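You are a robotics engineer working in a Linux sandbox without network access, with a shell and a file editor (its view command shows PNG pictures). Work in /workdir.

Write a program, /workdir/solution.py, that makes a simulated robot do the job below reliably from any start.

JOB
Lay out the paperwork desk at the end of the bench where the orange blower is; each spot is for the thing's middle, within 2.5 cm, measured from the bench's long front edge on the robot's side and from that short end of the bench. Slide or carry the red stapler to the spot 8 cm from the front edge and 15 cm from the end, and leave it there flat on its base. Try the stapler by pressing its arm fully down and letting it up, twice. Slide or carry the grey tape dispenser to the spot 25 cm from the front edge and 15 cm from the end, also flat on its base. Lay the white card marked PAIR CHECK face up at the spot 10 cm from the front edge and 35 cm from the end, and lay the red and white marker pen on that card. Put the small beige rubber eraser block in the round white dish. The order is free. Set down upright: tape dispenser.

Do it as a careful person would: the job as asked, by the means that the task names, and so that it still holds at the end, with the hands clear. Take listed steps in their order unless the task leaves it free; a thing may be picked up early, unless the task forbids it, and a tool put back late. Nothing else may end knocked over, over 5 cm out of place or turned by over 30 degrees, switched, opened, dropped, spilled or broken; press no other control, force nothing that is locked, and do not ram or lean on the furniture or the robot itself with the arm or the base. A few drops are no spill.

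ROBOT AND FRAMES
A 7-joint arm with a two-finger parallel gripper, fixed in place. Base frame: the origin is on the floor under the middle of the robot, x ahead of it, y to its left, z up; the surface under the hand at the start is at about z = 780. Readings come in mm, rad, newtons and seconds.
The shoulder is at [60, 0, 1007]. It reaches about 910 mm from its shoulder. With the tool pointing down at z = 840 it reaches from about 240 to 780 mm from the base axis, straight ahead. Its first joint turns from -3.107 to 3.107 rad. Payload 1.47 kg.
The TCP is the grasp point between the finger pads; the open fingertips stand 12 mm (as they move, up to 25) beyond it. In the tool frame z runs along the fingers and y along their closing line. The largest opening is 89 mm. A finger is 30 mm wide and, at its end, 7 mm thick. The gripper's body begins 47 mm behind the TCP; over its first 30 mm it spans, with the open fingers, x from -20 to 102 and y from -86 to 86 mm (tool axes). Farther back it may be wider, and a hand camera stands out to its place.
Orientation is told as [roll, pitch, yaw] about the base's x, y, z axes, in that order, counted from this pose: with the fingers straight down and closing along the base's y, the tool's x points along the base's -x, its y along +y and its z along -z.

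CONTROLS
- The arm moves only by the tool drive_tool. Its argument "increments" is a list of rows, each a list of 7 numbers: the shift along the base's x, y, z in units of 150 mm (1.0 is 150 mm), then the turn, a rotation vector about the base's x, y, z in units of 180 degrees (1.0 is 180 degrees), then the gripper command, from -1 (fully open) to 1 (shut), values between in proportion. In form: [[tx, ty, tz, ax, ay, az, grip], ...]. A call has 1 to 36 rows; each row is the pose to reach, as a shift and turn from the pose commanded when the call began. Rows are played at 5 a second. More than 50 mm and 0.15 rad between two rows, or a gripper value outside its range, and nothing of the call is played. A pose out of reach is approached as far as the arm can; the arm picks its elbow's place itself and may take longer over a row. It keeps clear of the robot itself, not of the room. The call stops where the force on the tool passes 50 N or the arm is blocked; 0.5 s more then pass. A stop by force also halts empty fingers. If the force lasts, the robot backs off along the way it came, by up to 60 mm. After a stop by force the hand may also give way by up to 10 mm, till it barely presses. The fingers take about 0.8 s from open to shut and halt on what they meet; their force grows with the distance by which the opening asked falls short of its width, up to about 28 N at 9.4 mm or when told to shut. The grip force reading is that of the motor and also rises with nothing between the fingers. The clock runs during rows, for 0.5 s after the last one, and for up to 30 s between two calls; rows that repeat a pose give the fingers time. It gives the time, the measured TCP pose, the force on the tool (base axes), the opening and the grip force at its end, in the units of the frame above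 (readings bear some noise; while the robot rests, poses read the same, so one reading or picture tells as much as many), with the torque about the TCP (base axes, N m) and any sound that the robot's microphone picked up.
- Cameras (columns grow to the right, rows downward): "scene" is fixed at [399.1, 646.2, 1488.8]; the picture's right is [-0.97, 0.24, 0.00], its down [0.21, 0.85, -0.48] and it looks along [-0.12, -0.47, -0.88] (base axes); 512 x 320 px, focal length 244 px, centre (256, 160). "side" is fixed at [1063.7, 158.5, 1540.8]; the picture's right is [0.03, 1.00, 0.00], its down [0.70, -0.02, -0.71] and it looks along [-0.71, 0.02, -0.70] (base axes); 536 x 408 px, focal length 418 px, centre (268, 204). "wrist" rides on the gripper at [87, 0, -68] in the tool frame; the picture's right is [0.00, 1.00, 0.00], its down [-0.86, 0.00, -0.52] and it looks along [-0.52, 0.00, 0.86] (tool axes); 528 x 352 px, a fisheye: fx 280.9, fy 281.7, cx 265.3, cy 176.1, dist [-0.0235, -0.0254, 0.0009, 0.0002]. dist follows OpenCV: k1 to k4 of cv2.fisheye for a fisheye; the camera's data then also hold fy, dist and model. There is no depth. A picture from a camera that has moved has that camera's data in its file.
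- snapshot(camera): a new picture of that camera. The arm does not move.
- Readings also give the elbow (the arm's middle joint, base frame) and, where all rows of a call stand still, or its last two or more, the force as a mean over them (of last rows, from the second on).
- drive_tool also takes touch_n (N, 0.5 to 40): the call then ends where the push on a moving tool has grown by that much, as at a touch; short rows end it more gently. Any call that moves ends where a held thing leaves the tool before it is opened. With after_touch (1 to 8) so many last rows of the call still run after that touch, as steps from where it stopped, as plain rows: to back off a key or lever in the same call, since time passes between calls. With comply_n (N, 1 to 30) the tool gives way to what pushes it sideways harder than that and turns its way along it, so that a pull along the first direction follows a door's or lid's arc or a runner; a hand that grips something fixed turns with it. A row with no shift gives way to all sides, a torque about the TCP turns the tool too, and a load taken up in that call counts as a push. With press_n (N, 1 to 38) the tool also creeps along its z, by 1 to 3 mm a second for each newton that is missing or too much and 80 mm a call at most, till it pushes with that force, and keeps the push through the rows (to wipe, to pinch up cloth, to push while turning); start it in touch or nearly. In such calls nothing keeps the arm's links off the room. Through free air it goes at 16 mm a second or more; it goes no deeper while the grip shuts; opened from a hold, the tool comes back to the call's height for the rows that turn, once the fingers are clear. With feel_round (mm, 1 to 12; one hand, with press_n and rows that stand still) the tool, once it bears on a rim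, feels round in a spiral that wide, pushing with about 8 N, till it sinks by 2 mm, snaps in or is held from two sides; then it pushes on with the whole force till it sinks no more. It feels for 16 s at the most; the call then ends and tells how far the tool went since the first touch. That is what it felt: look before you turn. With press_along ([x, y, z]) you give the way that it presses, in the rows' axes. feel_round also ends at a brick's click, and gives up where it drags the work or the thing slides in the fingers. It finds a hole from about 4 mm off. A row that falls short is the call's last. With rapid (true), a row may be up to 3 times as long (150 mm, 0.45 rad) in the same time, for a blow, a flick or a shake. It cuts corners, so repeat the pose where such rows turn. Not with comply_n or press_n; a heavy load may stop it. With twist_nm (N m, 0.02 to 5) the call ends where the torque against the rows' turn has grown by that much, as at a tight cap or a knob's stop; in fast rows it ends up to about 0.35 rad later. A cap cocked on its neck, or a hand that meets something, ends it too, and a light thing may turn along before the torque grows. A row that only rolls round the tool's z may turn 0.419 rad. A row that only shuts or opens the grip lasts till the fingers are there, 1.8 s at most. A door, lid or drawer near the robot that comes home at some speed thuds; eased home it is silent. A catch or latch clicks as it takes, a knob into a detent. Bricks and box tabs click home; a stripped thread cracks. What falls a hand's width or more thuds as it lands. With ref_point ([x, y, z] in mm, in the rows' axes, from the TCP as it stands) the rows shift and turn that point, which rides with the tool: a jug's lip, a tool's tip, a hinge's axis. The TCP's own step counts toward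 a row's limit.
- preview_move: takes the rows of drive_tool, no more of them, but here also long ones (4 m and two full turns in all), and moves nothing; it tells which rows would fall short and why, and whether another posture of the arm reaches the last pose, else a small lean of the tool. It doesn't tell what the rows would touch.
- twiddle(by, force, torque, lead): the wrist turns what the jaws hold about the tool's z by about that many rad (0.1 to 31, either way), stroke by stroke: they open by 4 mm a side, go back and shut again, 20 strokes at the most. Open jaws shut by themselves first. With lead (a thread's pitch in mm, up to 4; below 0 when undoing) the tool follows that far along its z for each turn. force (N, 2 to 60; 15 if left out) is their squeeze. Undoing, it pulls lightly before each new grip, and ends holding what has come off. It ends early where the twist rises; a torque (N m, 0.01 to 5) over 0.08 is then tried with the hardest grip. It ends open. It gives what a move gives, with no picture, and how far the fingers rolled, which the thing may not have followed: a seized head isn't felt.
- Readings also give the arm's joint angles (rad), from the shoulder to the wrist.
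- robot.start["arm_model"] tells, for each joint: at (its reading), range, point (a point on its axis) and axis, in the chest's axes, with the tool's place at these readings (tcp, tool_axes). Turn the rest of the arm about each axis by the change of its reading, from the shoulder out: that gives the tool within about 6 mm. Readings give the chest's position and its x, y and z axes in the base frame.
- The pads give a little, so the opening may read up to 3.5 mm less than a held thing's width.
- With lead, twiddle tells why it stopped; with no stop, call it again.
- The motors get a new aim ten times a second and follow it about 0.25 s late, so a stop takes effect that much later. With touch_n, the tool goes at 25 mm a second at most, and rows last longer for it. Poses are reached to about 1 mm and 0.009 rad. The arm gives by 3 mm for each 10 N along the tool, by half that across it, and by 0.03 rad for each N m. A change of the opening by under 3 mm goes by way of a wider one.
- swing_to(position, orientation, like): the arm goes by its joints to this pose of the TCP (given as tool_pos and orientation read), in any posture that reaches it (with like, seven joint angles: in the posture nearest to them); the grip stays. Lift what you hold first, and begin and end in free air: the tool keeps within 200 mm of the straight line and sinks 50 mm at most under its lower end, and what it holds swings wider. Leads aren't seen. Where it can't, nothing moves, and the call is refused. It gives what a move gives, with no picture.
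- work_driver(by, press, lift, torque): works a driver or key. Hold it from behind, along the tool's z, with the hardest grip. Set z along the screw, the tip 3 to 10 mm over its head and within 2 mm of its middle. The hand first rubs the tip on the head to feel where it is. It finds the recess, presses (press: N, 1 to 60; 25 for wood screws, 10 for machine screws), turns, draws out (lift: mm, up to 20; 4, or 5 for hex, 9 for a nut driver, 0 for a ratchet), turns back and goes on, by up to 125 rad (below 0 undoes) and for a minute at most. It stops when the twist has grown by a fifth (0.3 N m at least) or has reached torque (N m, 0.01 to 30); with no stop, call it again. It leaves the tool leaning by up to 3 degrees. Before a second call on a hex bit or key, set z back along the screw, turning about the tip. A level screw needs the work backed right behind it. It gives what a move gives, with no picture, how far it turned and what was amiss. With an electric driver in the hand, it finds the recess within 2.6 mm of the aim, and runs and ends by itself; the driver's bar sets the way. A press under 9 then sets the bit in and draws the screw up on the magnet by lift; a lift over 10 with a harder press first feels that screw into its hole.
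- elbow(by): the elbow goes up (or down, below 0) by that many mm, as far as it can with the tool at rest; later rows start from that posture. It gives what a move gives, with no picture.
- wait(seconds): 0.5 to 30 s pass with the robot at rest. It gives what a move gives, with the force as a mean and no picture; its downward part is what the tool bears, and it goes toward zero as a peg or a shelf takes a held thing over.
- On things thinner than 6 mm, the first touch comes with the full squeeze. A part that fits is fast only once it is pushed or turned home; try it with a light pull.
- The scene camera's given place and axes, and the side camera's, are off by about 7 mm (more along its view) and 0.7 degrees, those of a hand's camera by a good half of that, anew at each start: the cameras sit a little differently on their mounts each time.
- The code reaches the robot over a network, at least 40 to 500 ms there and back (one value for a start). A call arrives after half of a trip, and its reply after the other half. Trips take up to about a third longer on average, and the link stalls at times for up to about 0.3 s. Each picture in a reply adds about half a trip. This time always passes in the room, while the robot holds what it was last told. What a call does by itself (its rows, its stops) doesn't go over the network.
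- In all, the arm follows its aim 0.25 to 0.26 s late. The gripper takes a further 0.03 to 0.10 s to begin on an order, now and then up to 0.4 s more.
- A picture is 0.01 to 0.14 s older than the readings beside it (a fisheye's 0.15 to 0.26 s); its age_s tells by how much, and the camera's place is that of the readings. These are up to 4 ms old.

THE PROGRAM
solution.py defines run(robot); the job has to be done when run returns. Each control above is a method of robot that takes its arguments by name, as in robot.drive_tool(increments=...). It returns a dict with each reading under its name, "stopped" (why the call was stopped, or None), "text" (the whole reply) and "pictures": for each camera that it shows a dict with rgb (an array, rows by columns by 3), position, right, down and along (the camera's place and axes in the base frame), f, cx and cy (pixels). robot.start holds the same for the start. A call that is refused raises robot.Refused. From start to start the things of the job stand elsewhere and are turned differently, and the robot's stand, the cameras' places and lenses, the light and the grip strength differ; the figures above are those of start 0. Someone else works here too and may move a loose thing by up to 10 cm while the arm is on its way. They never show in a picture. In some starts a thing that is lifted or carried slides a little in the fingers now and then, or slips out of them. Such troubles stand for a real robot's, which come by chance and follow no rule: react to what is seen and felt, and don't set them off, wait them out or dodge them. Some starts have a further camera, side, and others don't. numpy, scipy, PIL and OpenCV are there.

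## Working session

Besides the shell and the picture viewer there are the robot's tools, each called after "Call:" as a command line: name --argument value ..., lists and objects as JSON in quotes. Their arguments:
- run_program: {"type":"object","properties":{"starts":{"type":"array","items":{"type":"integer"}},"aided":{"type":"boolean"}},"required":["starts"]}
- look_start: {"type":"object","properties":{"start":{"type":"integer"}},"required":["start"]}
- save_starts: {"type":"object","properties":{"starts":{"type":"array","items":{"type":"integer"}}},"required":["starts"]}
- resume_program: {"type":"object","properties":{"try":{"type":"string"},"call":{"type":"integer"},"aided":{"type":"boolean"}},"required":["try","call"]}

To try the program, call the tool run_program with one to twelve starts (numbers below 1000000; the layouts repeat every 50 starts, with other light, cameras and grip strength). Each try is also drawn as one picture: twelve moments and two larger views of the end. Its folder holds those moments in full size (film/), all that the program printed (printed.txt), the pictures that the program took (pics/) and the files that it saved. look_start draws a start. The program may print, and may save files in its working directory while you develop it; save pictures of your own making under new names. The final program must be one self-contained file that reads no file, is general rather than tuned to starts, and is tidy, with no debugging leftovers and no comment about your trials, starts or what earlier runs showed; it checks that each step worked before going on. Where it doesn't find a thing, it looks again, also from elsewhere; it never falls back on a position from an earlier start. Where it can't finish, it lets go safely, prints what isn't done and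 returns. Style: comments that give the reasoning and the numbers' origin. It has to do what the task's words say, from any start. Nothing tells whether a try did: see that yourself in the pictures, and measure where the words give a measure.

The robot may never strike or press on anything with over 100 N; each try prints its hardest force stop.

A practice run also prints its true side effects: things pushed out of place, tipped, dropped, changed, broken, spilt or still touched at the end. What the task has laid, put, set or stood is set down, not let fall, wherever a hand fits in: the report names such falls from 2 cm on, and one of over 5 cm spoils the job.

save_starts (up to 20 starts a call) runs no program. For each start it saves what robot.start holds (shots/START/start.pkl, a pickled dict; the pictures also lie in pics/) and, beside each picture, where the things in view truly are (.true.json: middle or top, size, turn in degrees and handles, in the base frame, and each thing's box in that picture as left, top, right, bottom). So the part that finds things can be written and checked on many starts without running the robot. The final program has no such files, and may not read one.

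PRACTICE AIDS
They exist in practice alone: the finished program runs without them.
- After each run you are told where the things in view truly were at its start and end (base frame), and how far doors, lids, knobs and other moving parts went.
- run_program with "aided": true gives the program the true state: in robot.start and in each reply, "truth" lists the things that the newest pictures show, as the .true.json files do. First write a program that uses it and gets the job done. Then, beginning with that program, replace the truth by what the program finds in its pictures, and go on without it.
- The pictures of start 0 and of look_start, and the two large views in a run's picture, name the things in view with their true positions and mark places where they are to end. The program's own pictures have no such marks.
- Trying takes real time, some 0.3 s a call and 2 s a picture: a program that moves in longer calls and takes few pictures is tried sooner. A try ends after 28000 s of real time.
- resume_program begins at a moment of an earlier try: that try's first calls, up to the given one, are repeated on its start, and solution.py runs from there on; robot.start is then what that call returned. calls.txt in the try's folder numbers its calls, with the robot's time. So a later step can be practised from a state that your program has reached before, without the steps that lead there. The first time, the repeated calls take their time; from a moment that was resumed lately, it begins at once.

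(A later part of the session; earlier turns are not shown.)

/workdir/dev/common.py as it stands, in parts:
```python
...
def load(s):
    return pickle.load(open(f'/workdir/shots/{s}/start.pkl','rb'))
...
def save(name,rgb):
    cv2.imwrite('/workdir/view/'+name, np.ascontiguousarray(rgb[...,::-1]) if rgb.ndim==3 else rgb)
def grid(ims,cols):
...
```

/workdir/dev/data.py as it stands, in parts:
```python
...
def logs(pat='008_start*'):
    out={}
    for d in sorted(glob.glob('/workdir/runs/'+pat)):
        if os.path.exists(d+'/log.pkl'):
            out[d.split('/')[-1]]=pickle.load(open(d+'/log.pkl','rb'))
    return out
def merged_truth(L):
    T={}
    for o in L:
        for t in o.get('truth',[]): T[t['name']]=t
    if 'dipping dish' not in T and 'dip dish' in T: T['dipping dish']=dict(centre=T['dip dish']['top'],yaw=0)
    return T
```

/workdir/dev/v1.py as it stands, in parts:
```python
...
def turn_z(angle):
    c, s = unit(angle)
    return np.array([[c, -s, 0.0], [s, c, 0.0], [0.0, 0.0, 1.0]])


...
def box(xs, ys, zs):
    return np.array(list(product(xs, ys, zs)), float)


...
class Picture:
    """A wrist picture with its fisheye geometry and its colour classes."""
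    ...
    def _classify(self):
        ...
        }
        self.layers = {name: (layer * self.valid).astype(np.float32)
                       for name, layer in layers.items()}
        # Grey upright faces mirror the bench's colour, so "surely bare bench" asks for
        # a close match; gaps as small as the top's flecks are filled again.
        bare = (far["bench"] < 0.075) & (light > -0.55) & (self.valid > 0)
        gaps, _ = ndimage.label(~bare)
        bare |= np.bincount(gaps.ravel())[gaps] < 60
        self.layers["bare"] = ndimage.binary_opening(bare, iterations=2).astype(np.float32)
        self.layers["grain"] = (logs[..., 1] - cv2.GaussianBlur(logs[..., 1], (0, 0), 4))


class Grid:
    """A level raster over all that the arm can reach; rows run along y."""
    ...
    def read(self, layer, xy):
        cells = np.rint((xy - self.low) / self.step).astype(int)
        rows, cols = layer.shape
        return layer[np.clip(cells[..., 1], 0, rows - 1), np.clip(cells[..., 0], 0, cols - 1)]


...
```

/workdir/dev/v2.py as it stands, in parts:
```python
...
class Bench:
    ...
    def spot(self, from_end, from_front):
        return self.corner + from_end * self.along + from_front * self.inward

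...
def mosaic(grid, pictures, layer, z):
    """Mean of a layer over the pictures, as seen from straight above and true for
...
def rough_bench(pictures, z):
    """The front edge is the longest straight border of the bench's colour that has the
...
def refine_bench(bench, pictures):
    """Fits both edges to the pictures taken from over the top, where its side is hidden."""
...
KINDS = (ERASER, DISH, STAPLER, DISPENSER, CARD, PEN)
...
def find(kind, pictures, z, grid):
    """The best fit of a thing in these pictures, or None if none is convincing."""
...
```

```bash
cd /workdir; cat dev/v2.py
```

```text
from v1 import *
# --------------------------------------------------------------------- bench


@dataclass
class Bench:
    corner: np.ndarray                # where the front edge meets the blower's end
    along: np.ndarray                 # along the front edge, away from that end
    inward: np.ndarray                # square to the front edge, away from the robot
    z: float

    def spot(self, from_end, from_front):
        return self.corner + from_end * self.along + from_front * self.inward

    def margins(self, xy):
        """Distances from the end and from the front edge."""
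        return (xy - self.corner) @ np.array([self.along, self.inward]).T


def mosaic(grid, pictures, layer, z):
    """Mean of a layer over the pictures, as seen from straight above and true for
    level z, and how much it was seen. Steep views count more than slanting ones."""
    total = np.zeros(grid.xy.shape[:2], np.float32)
    seen = np.zeros_like(total)
    for picture in pictures:
        pixels = grid.pixels(picture, z)
        slant = np.linalg.norm(grid.xy - picture.origin[:2], axis=-1) / (picture.origin[2] - z)
        weight = (1 + slant.astype(np.float32) ** 2) ** -3
        total += weight * picture.sample(picture.layers[layer], pixels)
        seen += weight * picture.sample(picture.valid, pixels)
    return total / np.maximum(seen, 1e-6), seen > 0.02


def crossings(profiles, offsets):
    """For each profile, the offset nearest to 0 at which it falls through 0.5, or nan."""
    before, after = profiles[:, :-1] - 0.5, profiles[:, 1:] - 0.5
    falls = (before > 0) & (after <= 0)
    at = offsets[:-1] + np.diff(offsets) * before / np.where(falls, before - after, 1)
    best = np.argmin(np.where(falls, np.abs(at), np.inf), axis=1)
    return np.where(falls.any(axis=1), at[np.arange(len(at)), best], np.nan)


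def rough_bench(pictures, z):
    """The front edge is the longest straight border of the bench's colour that has the
    robot outside it; the end is the border square to it that is nearest to the blower."""
    grid = Grid(4.0)
    colour, seen = mosaic(grid, pictures, "bench", z)
    patches, count = ndimage.label((colour > 0.5) & seen)
    orange, _ = mosaic(grid, pictures, "orange", z + 50)      # top of the blower's foot
    blower = grid.xy[ndimage.binary_opening((orange > 0.5) & seen, iterations=3)]
    if not count or not len(blower):
        return None
    top = ndimage.binary_fill_holes(patches == 1 + np.argmax(np.bincount(patches.ravel())[1:]))
    border = grid.xy[top & ndimage.binary_dilation(~top & seen)]

    def outer_edge(inward):
        """How many border cells lie on the outermost line across this direction."""
        depth = border @ inward
        levels = np.percentile(depth, 0.5) + np.arange(0, 30, 2.0)
        counts = (np.abs(depth - levels[:, None]) < 4).sum(axis=1)
        return counts.max(), levels[np.argmax(counts)]

    lines = [(*outer_edge(unit(angle)), angle) for angle in np.arange(-90, 90.1, 0.5)]
    support, front, angle = max(line for line in lines if line[1] > 0)
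    inward = unit(angle)
    ends = [(*outer_edge(unit(angle + side)), angle + side) for side in (-90, 90)]
    end_support, end, end_angle = min(
        ends, key=lambda e: abs(np.median(blower @ unit(e[2])) - e[1]))
    if min(support, end_support) < 25:                        # under about 15 cm of edge
        return None
    return Bench(front * inward + end * unit(end_angle), unit(end_angle), inward, z)


def refine_bench(bench, pictures):
    """Fits both edges to the pictures taken from over the top, where its side is hidden."""
    offsets = np.arange(-14.0, 14.1, 1.0)
    found = [[], []]
    for picture, edge in product(pictures, (0, 1)):
        inward, along = (bench.along, bench.inward) if edge == 0 else (bench.inward, bench.along)
        if bench.margins(picture.origin[:2])[edge] < 20:
            continue
        line = bench.corner + np.arange(15, (400, 800)[edge], 8.0)[:, None] * along
        xy = line[:, None] - offsets[:, None] * inward
        pixels = picture.pixels(np.dstack([xy, np.full(xy.shape[:2], bench.z)]))
        at = crossings(picture.sample(picture.layers["bench"], pixels), offsets)
        steep = np.linalg.norm(line - picture.origin[:2], axis=1) < picture.origin[2] - bench.z
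        good = np.isfinite(at) & steep & (picture.sample(picture.valid, pixels).min(axis=1) > 0.9)
        found[edge].extend(line[good] - at[good, None] * inward)
    if min(map(len, found)) < 10:
        return bench

    def moved(x):
        turn = turn_z(x[2])[:2, :2]
        return Bench(bench.corner + x[:2], turn @ bench.along, turn @ bench.inward, bench.z)

    def misfit(x):
        return np.concatenate([moved(x).margins(np.array(found[e]))[:, e] for e in (0, 1)])

    return moved(least_squares(misfit, np.zeros(3), loss="cauchy", f_scale=1.0).x)


# -------------------------------------------------------------------- things


def loft(*stations):
    """Corners of a bar along x, from stations of (x, half width, low z, high z). Points
    are added between them, since the fisheye bends long straight edges."""
    stations = np.array(stations, float)
    xs = np.union1d(stations[:, 0], np.arange(stations[0, 0], stations[-1, 0], 15.0))
    width, low, high = (np.interp(xs, stations[:, 0], stations[:, k]) for k in (1, 2, 3))
    return np.vstack([np.c_[xs, side * width, z] for side in (-1, 1) for z in (low, high)])


def ring(radius, z):
    return np.array([[*(radius * unit(a)), z] for a in range(0, 360, 15)])


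def rod(start, end, radius):
    """A cylinder along x, with its axis 9 mm over the bench as the pen's is."""
    return np.vstack([ring(radius, x)[::2, [2, 0, 1]] + [0, 0, 9]
                      for x in np.linspace(start, end, 4)])


@dataclass(eq=False)
class Kind:
    """What a thing looks like, measured on wrist pictures from all sides. Its x is its
    length, with the origin on the bench under its middle."""
    name: str
    size: tuple                       # length, width, height
    parts: list                       # (colour layer, corners of a convex piece)
    period: int                       # the turn after which it looks the same; 0 if round


TAPE_ROLL = np.vstack([ring(28.5, y)[:, [0, 2, 1]] + [30, 0, 43] for y in (-9.5, 9.5)])
STAPLER = Kind("stapler", (150, 38, 57), [
    ("red", loft((-67, 9, 45, 51), (-62, 14.5, 42, 52), (-45, 17, 39, 52), (0, 17.5, 32, 47),
                 (45, 17, 24, 40), (68, 15, 21, 36), (73.5, 10, 25, 34)))], 360)
DISPENSER = Kind("tape dispenser", (150, 58, 72), [
    ("tape", np.vstack([TAPE_ROLL[TAPE_ROLL[:, 2] > 35], loft((-63, 9.5, 55, 55), (25, 9.5, 71, 71))])),
    ("grey", loft((-73, 26, 25, 52), (-58, 27, 25, 52), (30, 27, 25, 44), (72, 26, 15, 30)))], 360)
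CARD = Kind("card", (127, 76, 2), [("paper", loft((-63.5, 38, 2, 2), (63.5, 38, 2, 2)))], 180)
PEN = Kind("marker pen", (135, 20, 18), [
    ("red", rod(23, 67, 9)), ("white", rod(-58, 21, 8)), ("red", rod(-67, -60, 8))], 360)
ERASER = Kind("eraser", (56, 40, 16), [("beige", loft((-28, 20, 4, 16), (28, 20, 4, 16)))], 180)
DISH = Kind("dish", (90, 90, 46), [("white", np.vstack([ring(45, 45), ring(43, 30)]))], 0)
KINDS = (ERASER, DISH, STAPLER, DISPENSER, CARD, PEN)


@dataclass
class Thing:
    kind: Kind
    xy: np.ndarray
    yaw: float
    z: float                          # of what it lies on
    score: float = 0.0                # share of its outline that the pictures bear out

    def world(self, points):
        return points @ turn_z(self.yaw).T + [*self.xy, self.z]


def outline(thing, corners, picture):
    """Points all round a piece's outline in a picture, in the thing's own frame, with the
    outward normals in pixels."""
    hull = cv2.convexHull(picture.pixels(thing.world(corners)).astype(np.float32),
                          returnPoints=False)[:, 0]
    loop = corners[np.append(hull, hull[0])]
    pixels = picture.pixels(thing.world(loop))
    sides = np.diff(pixels, axis=0)
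    run = np.append(0, np.cumsum(np.linalg.norm(sides, axis=1)))
    at = np.linspace(0, run[-1], int(np.clip(run[-1] / 3, 6, 120)), endpoint=False) + 0.01
    side = sides[np.clip(np.searchsorted(run, at) - 1, 0, len(sides) - 1)]
    normals = side[:, ::-1] * [1, -1] / (np.linalg.norm(side, axis=1, keepdims=True) + 1e-9)
    return np.stack([np.interp(at, run, loop[:, k]) for k in range(3)], axis=1), normals


def fit_outline(thing, pictures):
    """Shifts and turns a guess till its outline lies on the colour's edges. The score is
    the share of the outline that does, less where the inside has another colour."""
    for reach in (9, 6, 4, 3):
        offsets = np.arange(-reach, reach + 0.1, 1.0)
        rows, gaps, filled, shown = [], [], [], []
        for picture in pictures:
            share = []
            for layer, corners in thing.kind.parts:
                points, normals = outline(thing, corners, picture)
                pixels = picture.pixels(thing.world(points))
                lines = pixels[:, None] + offsets[:, None] * normals[:, None]
                valid = picture.sample(picture.valid, lines).min(axis=1) > 0.9
                gaps.append(crossings(picture.sample(picture.layers[layer], lines), offsets)[valid])
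                nudged = [replace(thing, xy=thing.xy + d[:2], yaw=thing.yaw + d[2]) for d in np.eye(3)]
                rows.append(np.stack([((picture.pixels(t.world(points)) - pixels) * normals).sum(axis=1)
                                      for t in nudged], axis=1)[valid])
                inner = pixels.mean(axis=0) + np.array([0.4, 0.75])[:, None, None] * (pixels - pixels.mean(axis=0))
                filled.extend(picture.sample(picture.layers[layer], inner)[:, valid].ravel())
                share.extend(valid)
            shown.append(np.mean(share))
        rows, gaps = np.vstack(rows), np.concatenate(gaps)
        found = np.isfinite(gaps)
        if found.sum() < 10 or max(shown) < 0.5:
            return replace(thing, score=0.0)
        step = np.zeros(3)
        for _ in range(5):            # reweighted, so that a neighbour's edge doesn't pull
            weights = 1 / (1 + ((gaps[found] - rows[found] @ step) / (reach / 4)) ** 2)
            weighted = rows[found] * weights[:, None]
            step = np.linalg.solve(weighted.T @ rows[found] + 0.05 * np.eye(3), weighted.T @ gaps[found])
        thing = replace(thing, xy=thing.xy + step[:2], yaw=thing.yaw + step[2] * bool(thing.kind.period))
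    on_edge = np.mean(np.abs(np.nan_to_num(gaps - rows @ step, nan=9.0)) < 2.0)
    return replace(thing, score=float(on_edge * min(1.0, np.mean(filled) / 0.6)))


def guesses(kind, pictures, z, grid, count=4):
    """The places and turns at which a thing's plan view matches the colours best."""
    span = int(max(kind.size) / 2 / grid.step) + 6
    views = []
    for layer, corners in kind.parts:
        colour, seen = mosaic(grid, pictures, layer, z + np.percentile(corners[:, 2], 70))
        views.append((colour - 0.5) * seen)
    best = np.full(grid.xy.shape[:2], -9.0, np.float32)
    best_yaw = np.zeros_like(best)
    for yaw in range(0, kind.period or 1, 10):
        match, area = 0.0, 0.0
        for view, (_, corners) in zip(views, kind.parts):
            plan = (corners @ turn_z(yaw).T)[:, :2] / grid.step + span
            inside = np.zeros((2 * span + 1,) * 2, np.float32)
            cv2.fillConvexPoly(inside, cv2.convexHull(np.rint(plan).astype(np.int32)), 1.0)
            around = cv2.dilate(inside, np.ones((7, 7))) - inside
            kernel = inside - around * inside.sum() / around.sum()
            weight = np.sqrt(inside.sum())
            match = match + cv2.filter2D(view, -1, kernel / weight, borderType=cv2.BORDER_CONSTANT)
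            area += weight
        better = match / area > best
        best[better], best_yaw[better] = (match / area)[better], yaw
    peaks = np.argwhere((best == ndimage.maximum_filter(best, size=11)) & (best > 0.25))
    peaks = sorted(map(tuple, peaks), key=lambda cell: -best[cell])[:count]
    flips = (0, 180) if kind.period == 360 else (0,)
    return [Thing(kind, grid.xy[cell], float(best_yaw[cell]) + flip, z) for cell in peaks for flip in flips]


def find(kind, pictures, z, grid):
    """The best fit of a thing in these pictures, or None if none is convincing."""
    fits = []
    for guess in guesses(kind, pictures, z, grid):
        steep = [p for p in pictures
                 if np.linalg.norm(p.origin[:2] - guess.xy) < 0.9 * (p.origin[2] - z)]
        fits.append(fit_outline(guess, steep or pictures))
    fits.sort(key=lambda thing: -thing.score)
    find.all=fits
    return fits[0] if fits and fits[0].score > 0.3 else None
```

```bash
cd /workdir; cat dev/common.py dev/data.py dev/exlib.py dev/survey_prog.py dev/t2.py dev/t4.py
```

```text
import pickle, json, numpy as np, cv2, glob, os
def load(s):
    return pickle.load(open(f'/workdir/shots/{s}/start.pkl','rb'))
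def truth(s):
    T={}
    for f in sorted(glob.glob(f'/workdir/shots/{s}/pics/*.true.json')):
        for t in json.load(open(f))['things']:
            T.setdefault(t['name'],t)
    return T
def save(name,rgb):
    cv2.imwrite('/workdir/view/'+name, np.ascontiguousarray(rgb[...,::-1]) if rgb.ndim==3 else rgb)
def grid(ims,cols):
    h=max(i.shape[0] for i in ims); w=max(i.shape[1] for i in ims)
    rows=(len(ims)+cols-1)//cols
    out=np.zeros((rows*h,cols*w,3),np.uint8)
    for k,i in enumerate(ims):
        if i.ndim==2: i=np.dstack([i]*3)
        out[k//cols*h:k//cols*h+i.shape[0],k%cols*w:k%cols*w+i.shape[1]]=i
    return out
from common import *
def logs(pat='008_start*'):
    out={}
    for d in sorted(glob.glob('/workdir/runs/'+pat)):
        if os.path.exists(d+'/log.pkl'):
            out[d.split('/')[-1]]=pickle.load(open(d+'/log.pkl','rb'))
    return out
def merged_truth(L):
    T={}
    for o in L:
        for t in o.get('truth',[]): T[t['name']]=t
    if 'dipping dish' not in T and 'dip dish' in T: T['dipping dish']=dict(centre=T['dip dish']['top'],yaw=0)
    return T
import numpy as np, pickle
from scipy.spatial.transform import Rotation as Rot
R0=np.diag([-1.,1,-1])
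def ori(yaw,tilt=0):
    return Rot.from_euler('z',yaw,degrees=True).as_matrix()@Rot.from_euler('y',tilt,degrees=True).as_matrix()@R0
def tip(w): return 12+np.sqrt(55**2-(w/2-9)**2)-42.04
def gc(w): return float(np.clip(1-2*w/88.7,-1,1))
class A:
    def __init__(s,r): s.r=r; s.st=r.start; s.g=-1; s.log=[]
    def pose(s): return np.array(s.st['tool_pos']), Rot.from_euler('xyz',s.st['orientation']).as_matrix()@R0
    def show(s,tag=''):
        o=s.st; print(tag,o['clock'],o['tool_pos'],o['orientation'],'F',o['force'],'T',o['torque'],'w',o['gripper_width'],o['grip_force'],(o['stopped'] or '')[:60],{k:v for k,v in o.items() if not k.startswith('stopped') and k not in ('clock','tool_pos','orientation','force','torque','gripper_width','grip_force','stopped','text','truth','pictures','joint angles','elbow','chest position','chest axes',"joints allow a turn about the tool's z of")})
    def move(s,p,R=None,g=None,step=45,tag='',hold=0,**k):
        if g is not None: s.g=g
        p0,Ra=s.pose(); d=np.array(p)-p0
        rv=Rot.from_matrix(R@Ra.T).as_rotvec() if R is not None else np.zeros(3)
        n=int(min(36-hold,max(1,np.ceil(np.linalg.norm(d)/step),np.ceil(np.linalg.norm(rv)/0.14))))
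        rows=[[*(d*i/n/150),*(rv*i/n/np.pi),s.g] for i in range(1,n+1)]
        rows+=[rows[-1]]*hold
        s.st=s.r.drive_tool(increments=rows,**k); s.show(tag); return s.st
    def by(s,d,**k): return s.move(s.pose()[0]+np.array(d),**k)
    def grip(s,g): 
        s.g=g; s.st=s.r.drive_tool(increments=[[0,0,0,0,0,0,g]]*2); s.show('grip')
    def wait(s,t=.5): s.st=s.r.wait(seconds=t); s.show('wait')
    def snap(s,c='wrist'):
        o=s.r.snapshot(camera=c); o['at']=s.st; s.log.append(o); return o
import numpy as np, pickle
from scipy.spatial.transform import Rotation as Rot
R0=np.diag([-1.,1,-1])
def ori(yaw,tilt=0):
    return Rot.from_euler('ZY',[yaw,tilt],degrees=True).as_matrix()@R0
def run(robot):
    log=[]; T={t['name']:t for t in robot.start['truth']}
    S={'st':robot.start,'yaw':0,'tilt':0}
    def move(p,yaw,tilt,g=-1):
        p0=np.array(S['st']['tool_pos']); Ra=Rot.from_euler('xyz',S['st']['orientation']).as_matrix()@R0
        n=int(max(1,np.ceil(np.linalg.norm(p-p0)/45),np.ceil(np.hypot(yaw-S['yaw'],tilt-S['tilt'])/7.5)))
        rows=[[*((p-p0)*i/n/150),*(Rot.from_matrix(ori(S['yaw']+(yaw-S['yaw'])*i/n,S['tilt']+(tilt-S['tilt'])*i/n)@Ra.T).as_rotvec()/np.pi),g] for i in range(1,n+1)]
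        S['st']=robot.drive_tool(increments=rows+[rows[-1]]*2); S['yaw']=yaw; S['tilt']=tilt
        e=np.linalg.norm(S['st']['tool_pos']-p)
        if e>3 or S['st']['stopped']: print('short',np.round(p),yaw,round(e),S['st']['stopped'],S['st']['joint angles'])
    def snap(tag):
        o=robot.snapshot(camera='wrist'); o['at']=S['st']; o['tag']=tag; log.append(o); T.update({t['name']:t for t in o['truth']})
    cam=lambda xy,z,yaw,tilt: np.array([*xy,z])-ori(yaw,tilt)@np.array([87,0,-68])
    for k,b in enumerate((65,30,-5)):
        xy=480*np.array([np.cos(np.radians(b)),np.sin(np.radians(b))]); yaw=b-180
        p=cam(xy,1180,yaw,30)
        if k==0:
            S['st']=robot.swing_to(position=p.tolist(),orientation=[0,np.radians(30),np.radians(yaw)],like=[1.1,-0.5,0,1.7,0,1.4,0]); S['yaw']=yaw; S['tilt']=30
            print(S['st']['clock'],S['st']['joint angles'],S['st']['stopped'])
        move(p,yaw,30); snap('fan')
    b=np.array(T['bench end']['top'][:2]); U=np.array([1,-1])/2**.5; V=np.array([1,1])/2**.5
    C=b-240*U-170*V
    W=lambda u,v:C+u*U+v*V
    for u,v,z,yaw,tilt in ((700,270,1150,-170,30),(480,290,1150,-225,15),(170,360,1200,-135,30),(120,120,1130,-45,10)):
        move(cam(W(u,v),z,yaw,tilt),yaw,tilt); snap('survey')
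    for n in ('dipping dish','crepe eraser','marker pen','check card','stapler','tape dispenser'):
        if n not in T: print('no',n); continue
        t=T[n]; yaw=(t['yaw']+215)%180-215
        if n=='dipping dish': yaw=-225
        if n in('stapler','tape dispenser'): yaw=-45
        z=940
        if n in('dipping dish','crepe eraser') and (np.array(t['centre'][:2])-C)@V>290: z=1030
        move(np.array([*S['st']['tool_pos'][:2],1030]),S['yaw'],0); move(np.array([*t['centre'][:2],1030]),yaw,0)
        move(np.array([*t['centre'][:2],z]),yaw,0,g=-0.3); snap(n)
    pickle.dump(log,open('log.pkl','wb'))
from data import *
from v1 import *
import time
np.set_printoptions(suppress=True,linewidth=220,precision=2)
D=logs(); ims=[]; cal={}
for k,L in D.items():
    m=np.zeros(6); t=time.time()
    P=[Picture(o['pictures']['wrist'],o['at']['gripper_width'],m) for o in L[:7]]
    z=calibrate(P,m); cal[k]=(m,z)
    print(k,m[:3],np.degrees(m[3:]),round(z,2),calibrate.info,round(time.time()-t,1))
    if k[9:] in('71','17','65'):
        g=Grid(4.0)
        H=np.zeros(g.xy.shape[:2])
        for h in np.arange(0,230,6.):
            free=np.zeros(H.shape,bool); seen=np.zeros(H.shape)
            for p in P:
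                px=g.pixels(p,z+h); free|=p.sample(p.layers['bare'],px)>0.5; seen+=p.sample(p.valid,px)
            H[(~free)&(H>=h-6)]=h+1
        ims.append(cv2.applyColorMap(np.clip(H*1.1,0,255).astype(np.uint8),cv2.COLORMAP_JET)[...,::-1])
        for i in (3,5):
            r=P[i].data['rgb'].copy(); r[P[i].layers['bare']==0,2]=255; ims.append(r)
        ims[-3]=cv2.resize(ims[-3],None,fx=1.6,fy=1.6,interpolation=cv2.INTER_NEAREST)
pickle.dump(cal,open('cal.pkl','wb'))
save('a.png',grid(ims,3))
from data import *
from v2 import *
import time
np.set_printoptions(suppress=True,linewidth=220,precision=1)
D=logs(); cal=pickle.load(open('cal.pkl','rb'))
N={STAPLER:'stapler',DISPENSER:'tape dispenser',CARD:'check card',PEN:'marker pen',ERASER:'crepe eraser',DISH:'dipping dish'}
def err(th,t):
    if th is None: return '   None   '
    e=turn_z(-t['yaw'])[:2,:2]@(th.xy-t['centre'][:2]); per=th.kind.period or 1
    other=max([f.score for f in find.all if np.linalg.norm(f.xy-th.xy)>30]+[0])
    flip=max([f.score for f in find.all if np.linalg.norm(f.xy-th.xy)<30 and abs((f.yaw-th.yaw)%360-180)<30]+[0])
    return f'{e[0]:4.1f},{e[1]:4.1f},{(th.yaw-t["yaw"]+per/2)%per-per/2:2.0f} {th.score*100:2.0f}/{other*100:2.0f}/{flip*100:2.0f}'
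if __name__=='__main__':
  print([k.name for k in KINDS])
  for k,L in D.items():
    m,z=cal[k]; T=merged_truth(L); t0=time.time()
    P=[Picture(o['pictures']['wrist'],o['at']['gripper_width'],m) for o in L]
    b=np.array(T['bench end']['top'][:2]); U=np.array([1,-1])/2**.5; V=np.array([1,1])/2**.5;C=b-240*U-170*V
    P0=[Picture(o['pictures']['wrist'],o['at']['gripper_width'],np.zeros(6)) for o in L[:3]]
    r=rough_bench(P0,780); f=refine_bench(rough_bench(P[:7],z),P[:7])
    print(k[9:],'bench',r.margins(C),heading(r.along),f.margins(C),round(heading(f.along),2))
    print('   S',' | '.join(err(find(K,P[:7],z,Grid(3.0)),T[N[K]]) for K in KINDS),round(time.time()-t0,1))
    out=[]
    for K in KINDS:
        p=[p for p,o in zip(P,L) if o['tag']==N[K]][0]; c=np.array(T[N[K]]['centre'][:2])
        out.append(err(find(K,[p],z,Grid(3.0,c-250,c+250)),T[N[K]]))
    print('   C',' | '.join(out))
```

View /workdir/start0/pics/000_scene.png

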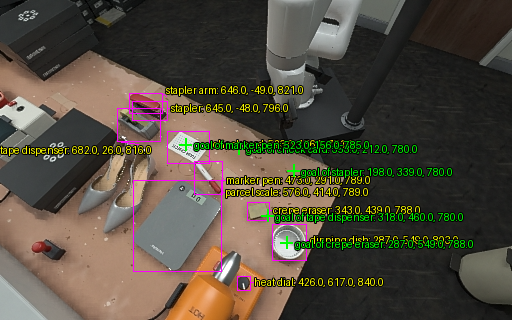

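```bash
cd /workdir/dev; time python t2.py; ls ../runs/008_start17 ../runs/008_start17/film | head -40; cat ../runs/008_start17/printed.txt
```

```text
008_start104 [-1.43  2.52 -6.28] [0.13 0.13 0.03] 779.51 (170, np.float64(0.3856545992469478)) 1.2
008_start11 [-0.13 -1.17  4.62] [ 0.23  0.02 -0.16] 779.41 (161, np.float64(0.15951527772074314)) 1.0
008_start119 [  0.51   0.82 -13.14] [ 0.07  0.22 -0.45] 779.32 (175, np.float64(0.26890035836891)) 1.0
008_start162 [ 2.01  1.98 -2.11] [ 0.11  0.02 -0.09] 779.79 (188, np.float64(0.15935596693469734)) 1.0
008_start17 [5.53 2.65 0.62] [ 0.22  0.13 -0.3 ] 780.48 (258, np.float64(0.16562500951960146)) 1.0
008_start20 [ 2.01 -2.32 -7.35] [ 0.22 -0.12  0.02] 779.23 (178, np.float64(0.21128393291081693)) 1.1
008_start214 [1.94 2.83 1.14] [ 0.19 -0.16  0.43] 779.5 (184, np.float64(0.18805160546992283)) 1.1
008_start51 [ 7.62 -1.2   0.06] [-0.11  0.14  0.  ] 779.17 (161, np.float64(0.16703056624536572)) 1.1
008_start65 [-3.43 -3.13  2.99] [0.52 0.2  0.41] 779.39 (192, np.float64(0.19539405837554114)) 1.0
008_start71 [-1.55 -1.77  1.04] [-0.15 -0.05  0.29] 780.04 (178, np.float64(0.14486267300901545)) 1.0
008_start9 [ 3.81  0.58 -0.85] [ 0.   -0.54 -0.18] 780.09 (166, np.float64(0.19516231507441262)) 1.1
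../runs/008_start17:
calls.txt
film
film.png
log.pkl
pics
printed.txt
solution.py

../runs/008_start17/film:
00_0s.png
01_6s.png
02_11s.png
03_18s.png
04_24s.png
05_30s.png
06_38s.png
07_44s.png
08_50s.png
09_55s.png
10_60s.png
11_61s.png
2.4 [0.386, -0.819, 0.695, 2.416, 0.681, 0.941, -0.382] None
short [ 715.  113. 1048.] -170 3 None [-0.309, 0.316, 0.553, 1.667, -0.262, 0.691, 0.159]
short [ 750.   64. 1030.] -45 29 None [-0.066, 1.021, 0.887, 0.405, -0.763, 1.841, -2.103]
real	0m16.844s
user	0m16.128s
sys	0m0.899s
```

View /workdir/view/a.png

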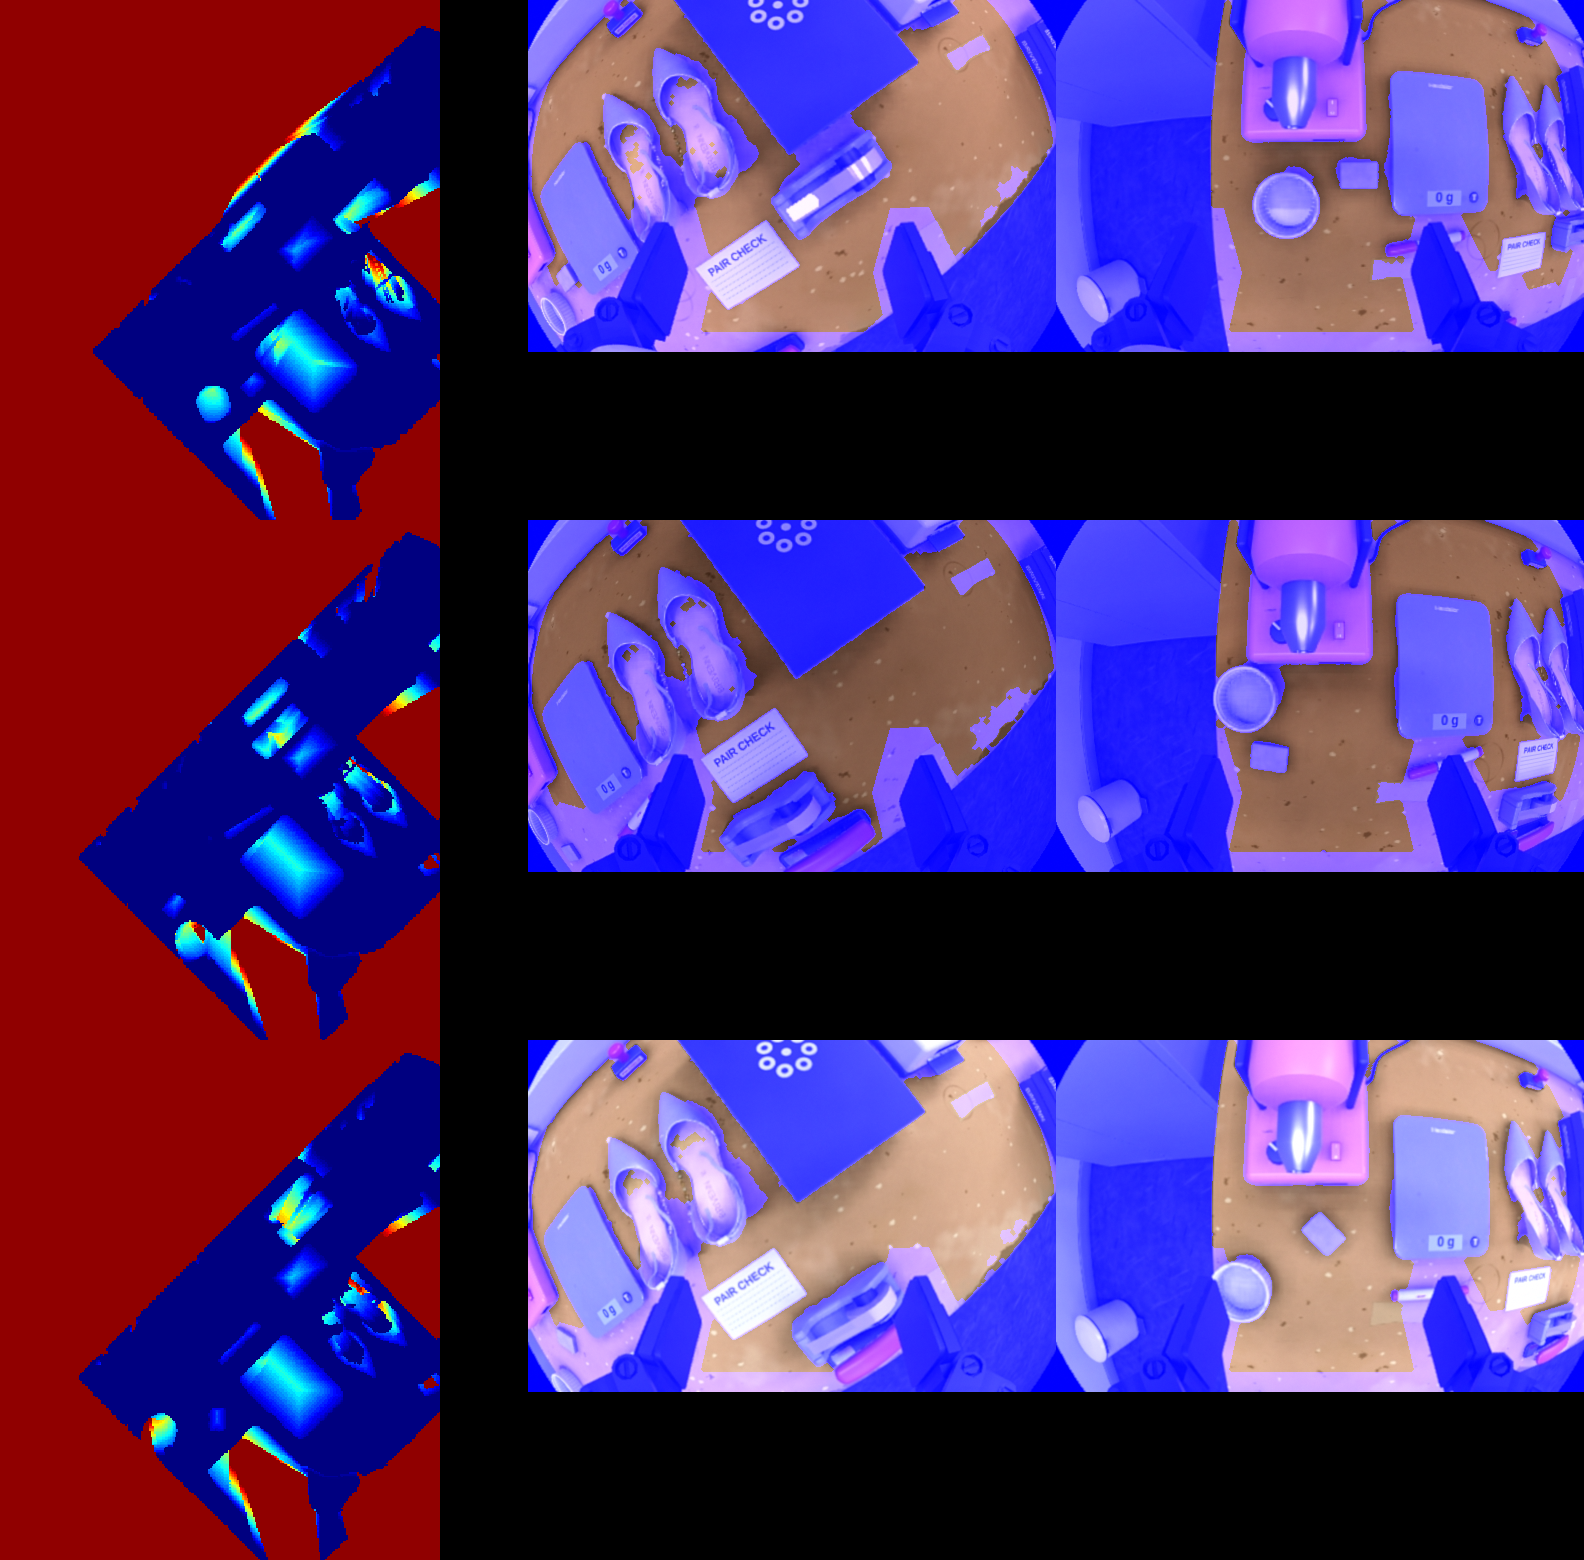

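```bash
cd /workdir/dev
python - <<'E'
s=open('v1.py').read()
old=s[s.index("        self.layers[\"bare\"] ="):s.index("        self.layers[\"grain\"]")]
new='''        # Small islands are things of the bench's colour, such as the shoes' insoles.
        islands, _ = ndimage.label(ndimage.binary_opening(bare, iterations=2))
        self.layers["bare"] = np.float32((islands > 0) & (np.bincount(islands.ravel())[islands] > 2500))
'''
s=s.replace(old,new)
open('v1.py','w').write(s)
E
cat > v3.py <<'E'
from v2 import *
# ----------------------------------------------------------------- obstacles


class Clutter:
    """Height map of all that stands on the bench and is no part of the job. Space starts
    out full, and each ray that ends on bare bench empties what it passes through."""
    LEVELS = np.arange(6.0, 200.0, 8.0)
    BLOWER_HEIGHT, OTHER_HEIGHT = 190.0, 112.0    # measured: the blower, the shoes' heels

    def __init__(self, bench, pictures):
        self.bench = bench
        corners = np.array([bench.spot(u, v) for u in (0, 950) for v in (0, 600)])
        self.grid = Grid(4.0, corners.min(axis=0), corners.max(axis=0))
        margins = bench.margins(self.grid.xy)
        self.ground = (margins.min(axis=-1) > 12) & (margins < (950, 600)).all(axis=-1)
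        self.full = np.repeat(self.ground[None], len(self.LEVELS), axis=0)
        orange, seen = mosaic(self.grid, pictures, "orange", bench.z + 50)
        blower = ndimage.binary_opening((orange > 0.5) & seen, iterations=3)
        self.limit = np.where(ndimage.binary_dilation(blower, iterations=8),
                              self.BLOWER_HEIGHT, self.OTHER_HEIGHT)
        for picture in pictures:
            self.carve(picture)

    def carve(self, picture):
        for level, full in zip(self.LEVELS, self.full):
            xy = self.grid.xy[full]
            pixels = picture.pixels(np.c_[xy, np.full(len(xy), self.bench.z + level)])
            full[full] = ndimage.map_coordinates(picture.layers["bare"], pixels.T[::-1], order=0) < 0.5

    def exempt(self, thing):
        """Where a thing of the job lies, nothing else stands."""
        local = (self.grid.xy - thing.xy) @ turn_z(thing.yaw)[:2, :2]
        self.ground &= (np.abs(local) > np.array(thing.kind.size[:2]) / 2 + 8).any(axis=-1)

    def heights(self):
        """What is left counts only if it rises from the bench, overhanging by 45 degrees
        at most; the rest is space that no picture showed against bare bench."""
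        solid = ndimage.binary_opening(self.full[0] & self.ground, iterations=2)
        heights = np.zeros(solid.shape)
        for level, full in zip(self.LEVELS, self.full):
            solid = full & self.ground & ndimage.binary_dilation(solid, iterations=2)
            heights[solid] = level + 8
        return np.minimum(heights, self.limit)
E
cat > t5.py <<'E'
from data import *
from v3 import *
import time,sys
D=logs(); cal=pickle.load(open('cal.pkl','rb')); ims=[]
for k,L in D.items():
    if k[9:] not in sys.argv[1:]: continue
    m,z=cal[k]; T=merged_truth(L)
    P=[Picture(o['pictures']['wrist'],o['at']['gripper_width'],m) for o in L]
    B=refine_bench(rough_bench(P[:7],z),P[:7]); t0=time.time()
    C=Clutter(B,P[:7])
    things=[find(K,P[:7],z,Grid(3.0)) for K in KINDS]
    for t in things: C.exempt(t)
    for stage in (0,1):
        if stage:
            for p in P[7:]: C.carve(p)
        H=C.heights()
        uv=np.stack(np.meshgrid(np.arange(-20,960,2.),np.arange(540,-20,-2.)),-1)
        xy=B.corner+uv[...,:1]*B.along+uv[...,1:]*B.inward
        im=cv2.applyColorMap(np.clip(C.grid.read(H,xy)*1.3,0,255).astype(np.uint8),cv2.COLORMAP_JET)[...,::-1].copy()
        px=lambda p:((B.margins(p)-[-20,540])*[.5,-.5]).astype(np.int32)
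        for n,t in T.items():
            if 'size' in t and 'centre' in t:
                c=box((-.5,.5),(-.5,.5),(0,))[[0,1,3,2]]*t['size']@turn_z(t['yaw']).T+t['centre']
                cv2.polylines(im,[px(c[:,:2])],True,(255,255,255),1)
        cv2.putText(im,k[9:],(5,270),0,.6,(255,255,255)); ims.append(im)
    print(k,round(time.time()-t0,1))
save('a.png',grid(ims,2))
E
python t5.py 17 11 71 65
```

```text
008_start11 4.4
008_start17 4.2
008_start65 4.3
008_start71 4.0
```

View /workdir/view/a.png

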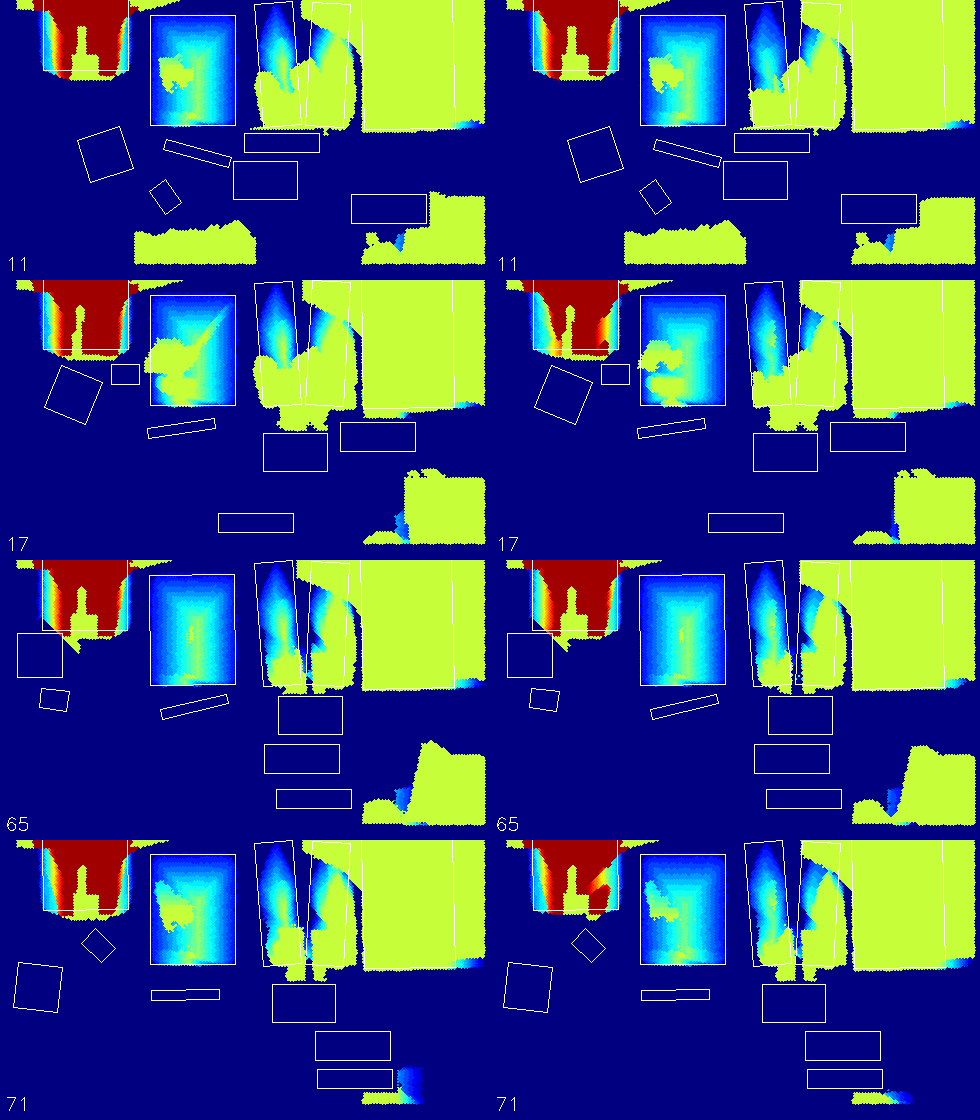

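```bash
cd /workdir/dev; cat > t6.py <<'E'
from data import *
from v3 import *
D=logs('008_start11'); cal=pickle.load(open('cal.pkl','rb')); ims=[]
for k,L in D.items():
    m,z=cal[k]
    for i in (1,2,3):
        o=L[i]; p=Picture(o['pictures']['wrist'],o['at']['gripper_width'],m)
        r=p.data['rgb'].copy(); ims.append(r.copy())
        r[p.layers['bare']==0,2]=255; r[p.layers['bench']<.5,1]=0; ims.append(r)
save('a.png',grid(ims,2))
E
python t6.py
```

```text
(no output)
```

View /workdir/view/a.png

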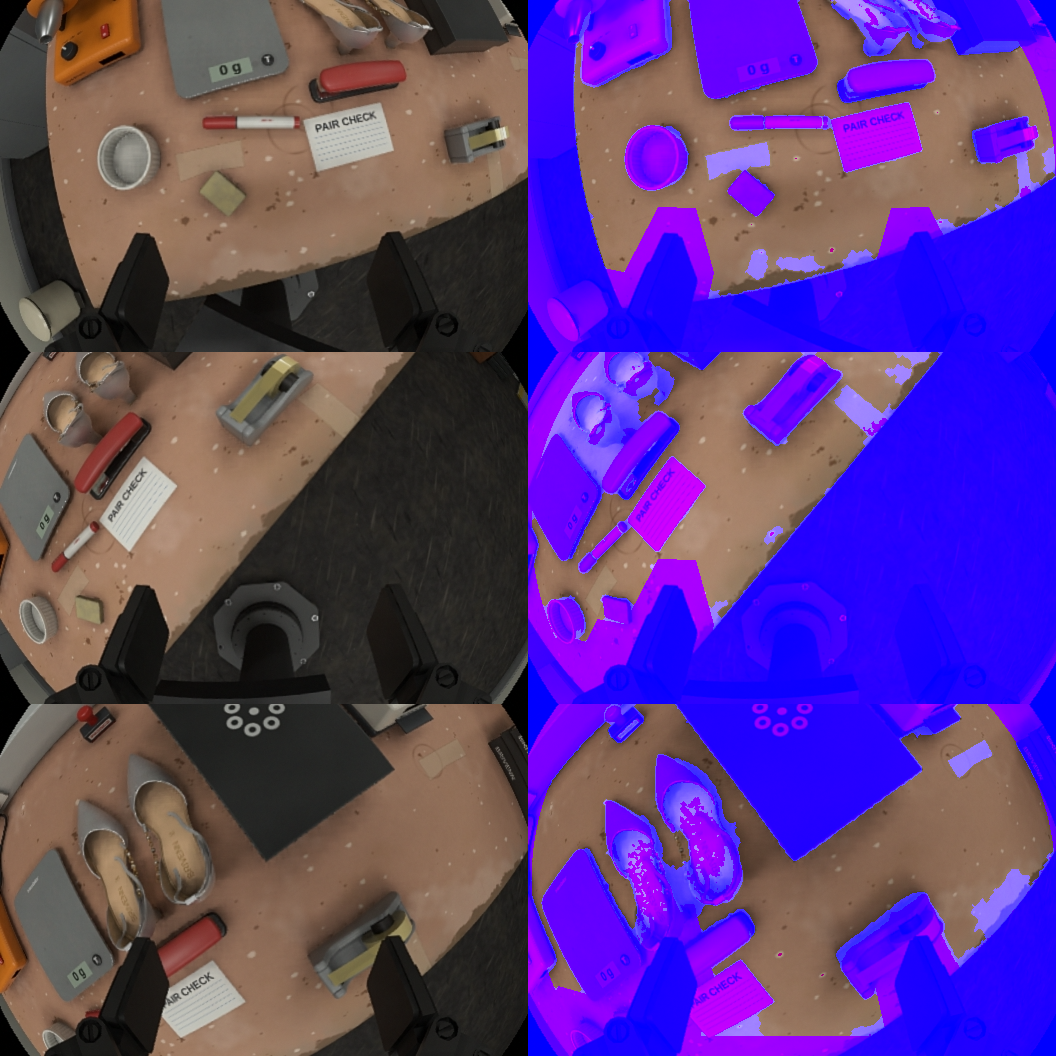

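```bash
cd /workdir/dev; python - <<'E'
s=open('v3.py').read()
s=s.replace('''        self.limit = np.where(ndimage.binary_dilation(blower, iterations=8),
                              self.BLOWER_HEIGHT, self.OTHER_HEIGHT)
''','''        self.limit = np.where(ndimage.distance_transform_edt(~blower) * self.grid.step < 60,
                              self.BLOWER_HEIGHT, self.OTHER_HEIGHT)
        # Worn patches and scraps of tape are never "bare", but still near the bench's colour.
        colour, seen = mosaic(self.grid, pictures, "bench", bench.z)
        self.covered = (colour < 0.3) & seen
''')
s=s.replace("ndimage.binary_opening(self.full[0] & self.ground, iterations=2)","ndimage.binary_opening(self.full[0] & self.ground & self.covered, iterations=2)")
open('v3.py','w').write(s)
E
sed -i 's/for stage in (0,1)/for stage in (1,)/' t5.py; python t5.py 17 11 71 65 104 119 20 214 162 9
```

```text
008_start104 4.1
008_start11 4.4
008_start119 4.3
008_start162 4.3
008_start17 4.3
008_start20 4.4
008_start214 4.4
008_start65 4.6
008_start71 4.4
008_start9 4.7
```

View /workdir/view/a.png

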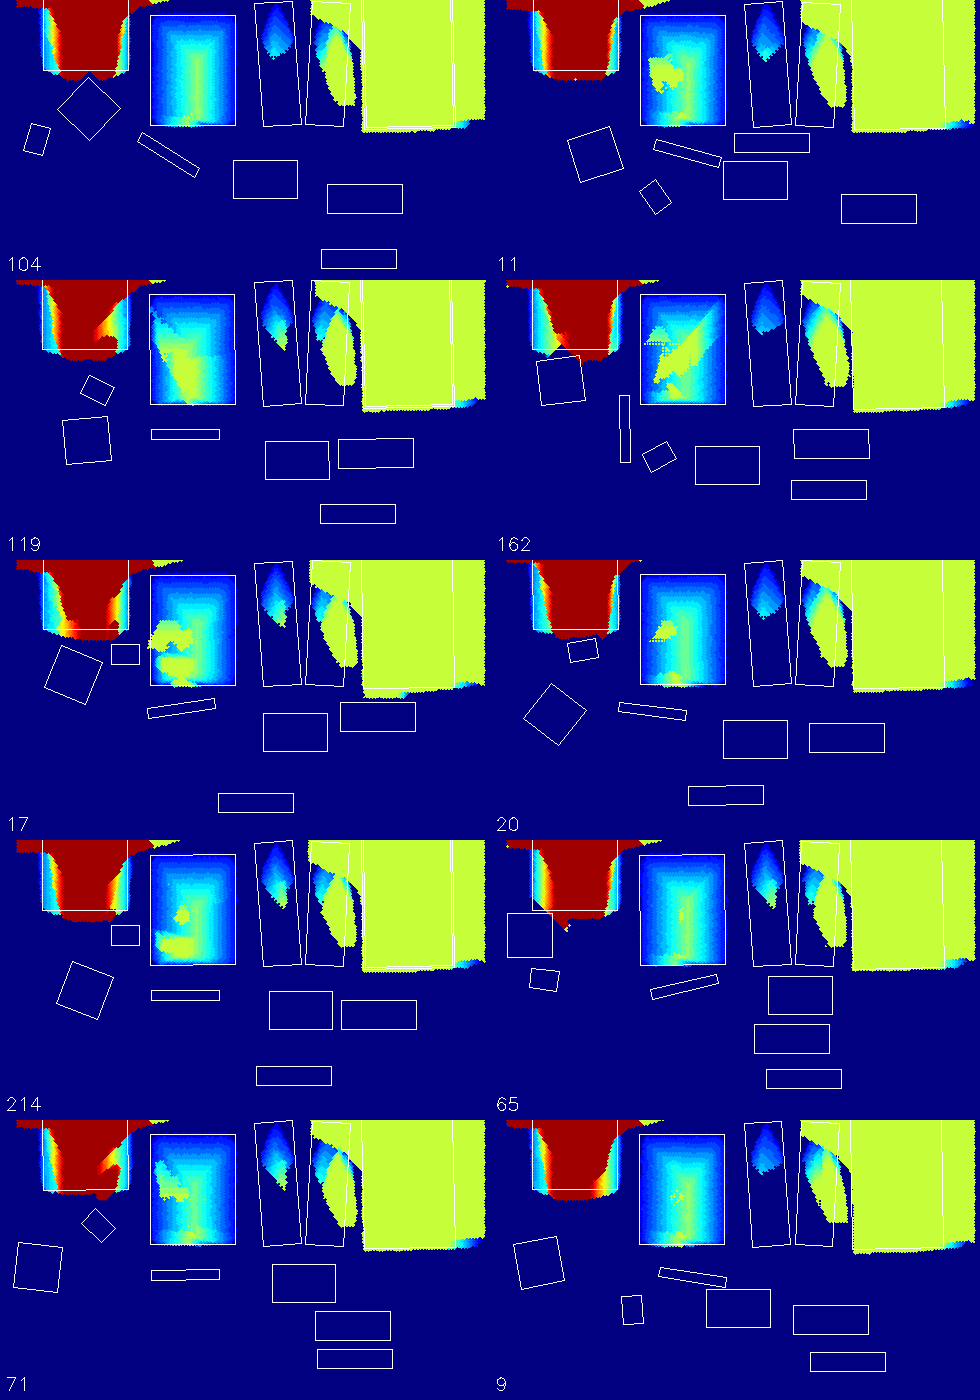

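```bash
cd /workdir/dev; python - <<'E'
s=open('v3.py').read()
s=s.replace('''        solid = ndimage.binary_opening(self.full[0] & self.ground & self.covered, iterations=2)
''','''        feet = self.full[0] & self.ground
        solid = ndimage.binary_propagation(ndimage.binary_opening(feet & self.covered, iterations=2),
                                           mask=feet)
''')
open('v3.py','w').write(s)
E
python t5.py 17 11 71 65 104 119 20 214 162 9 >/dev/null
```

```text
(no output)
```

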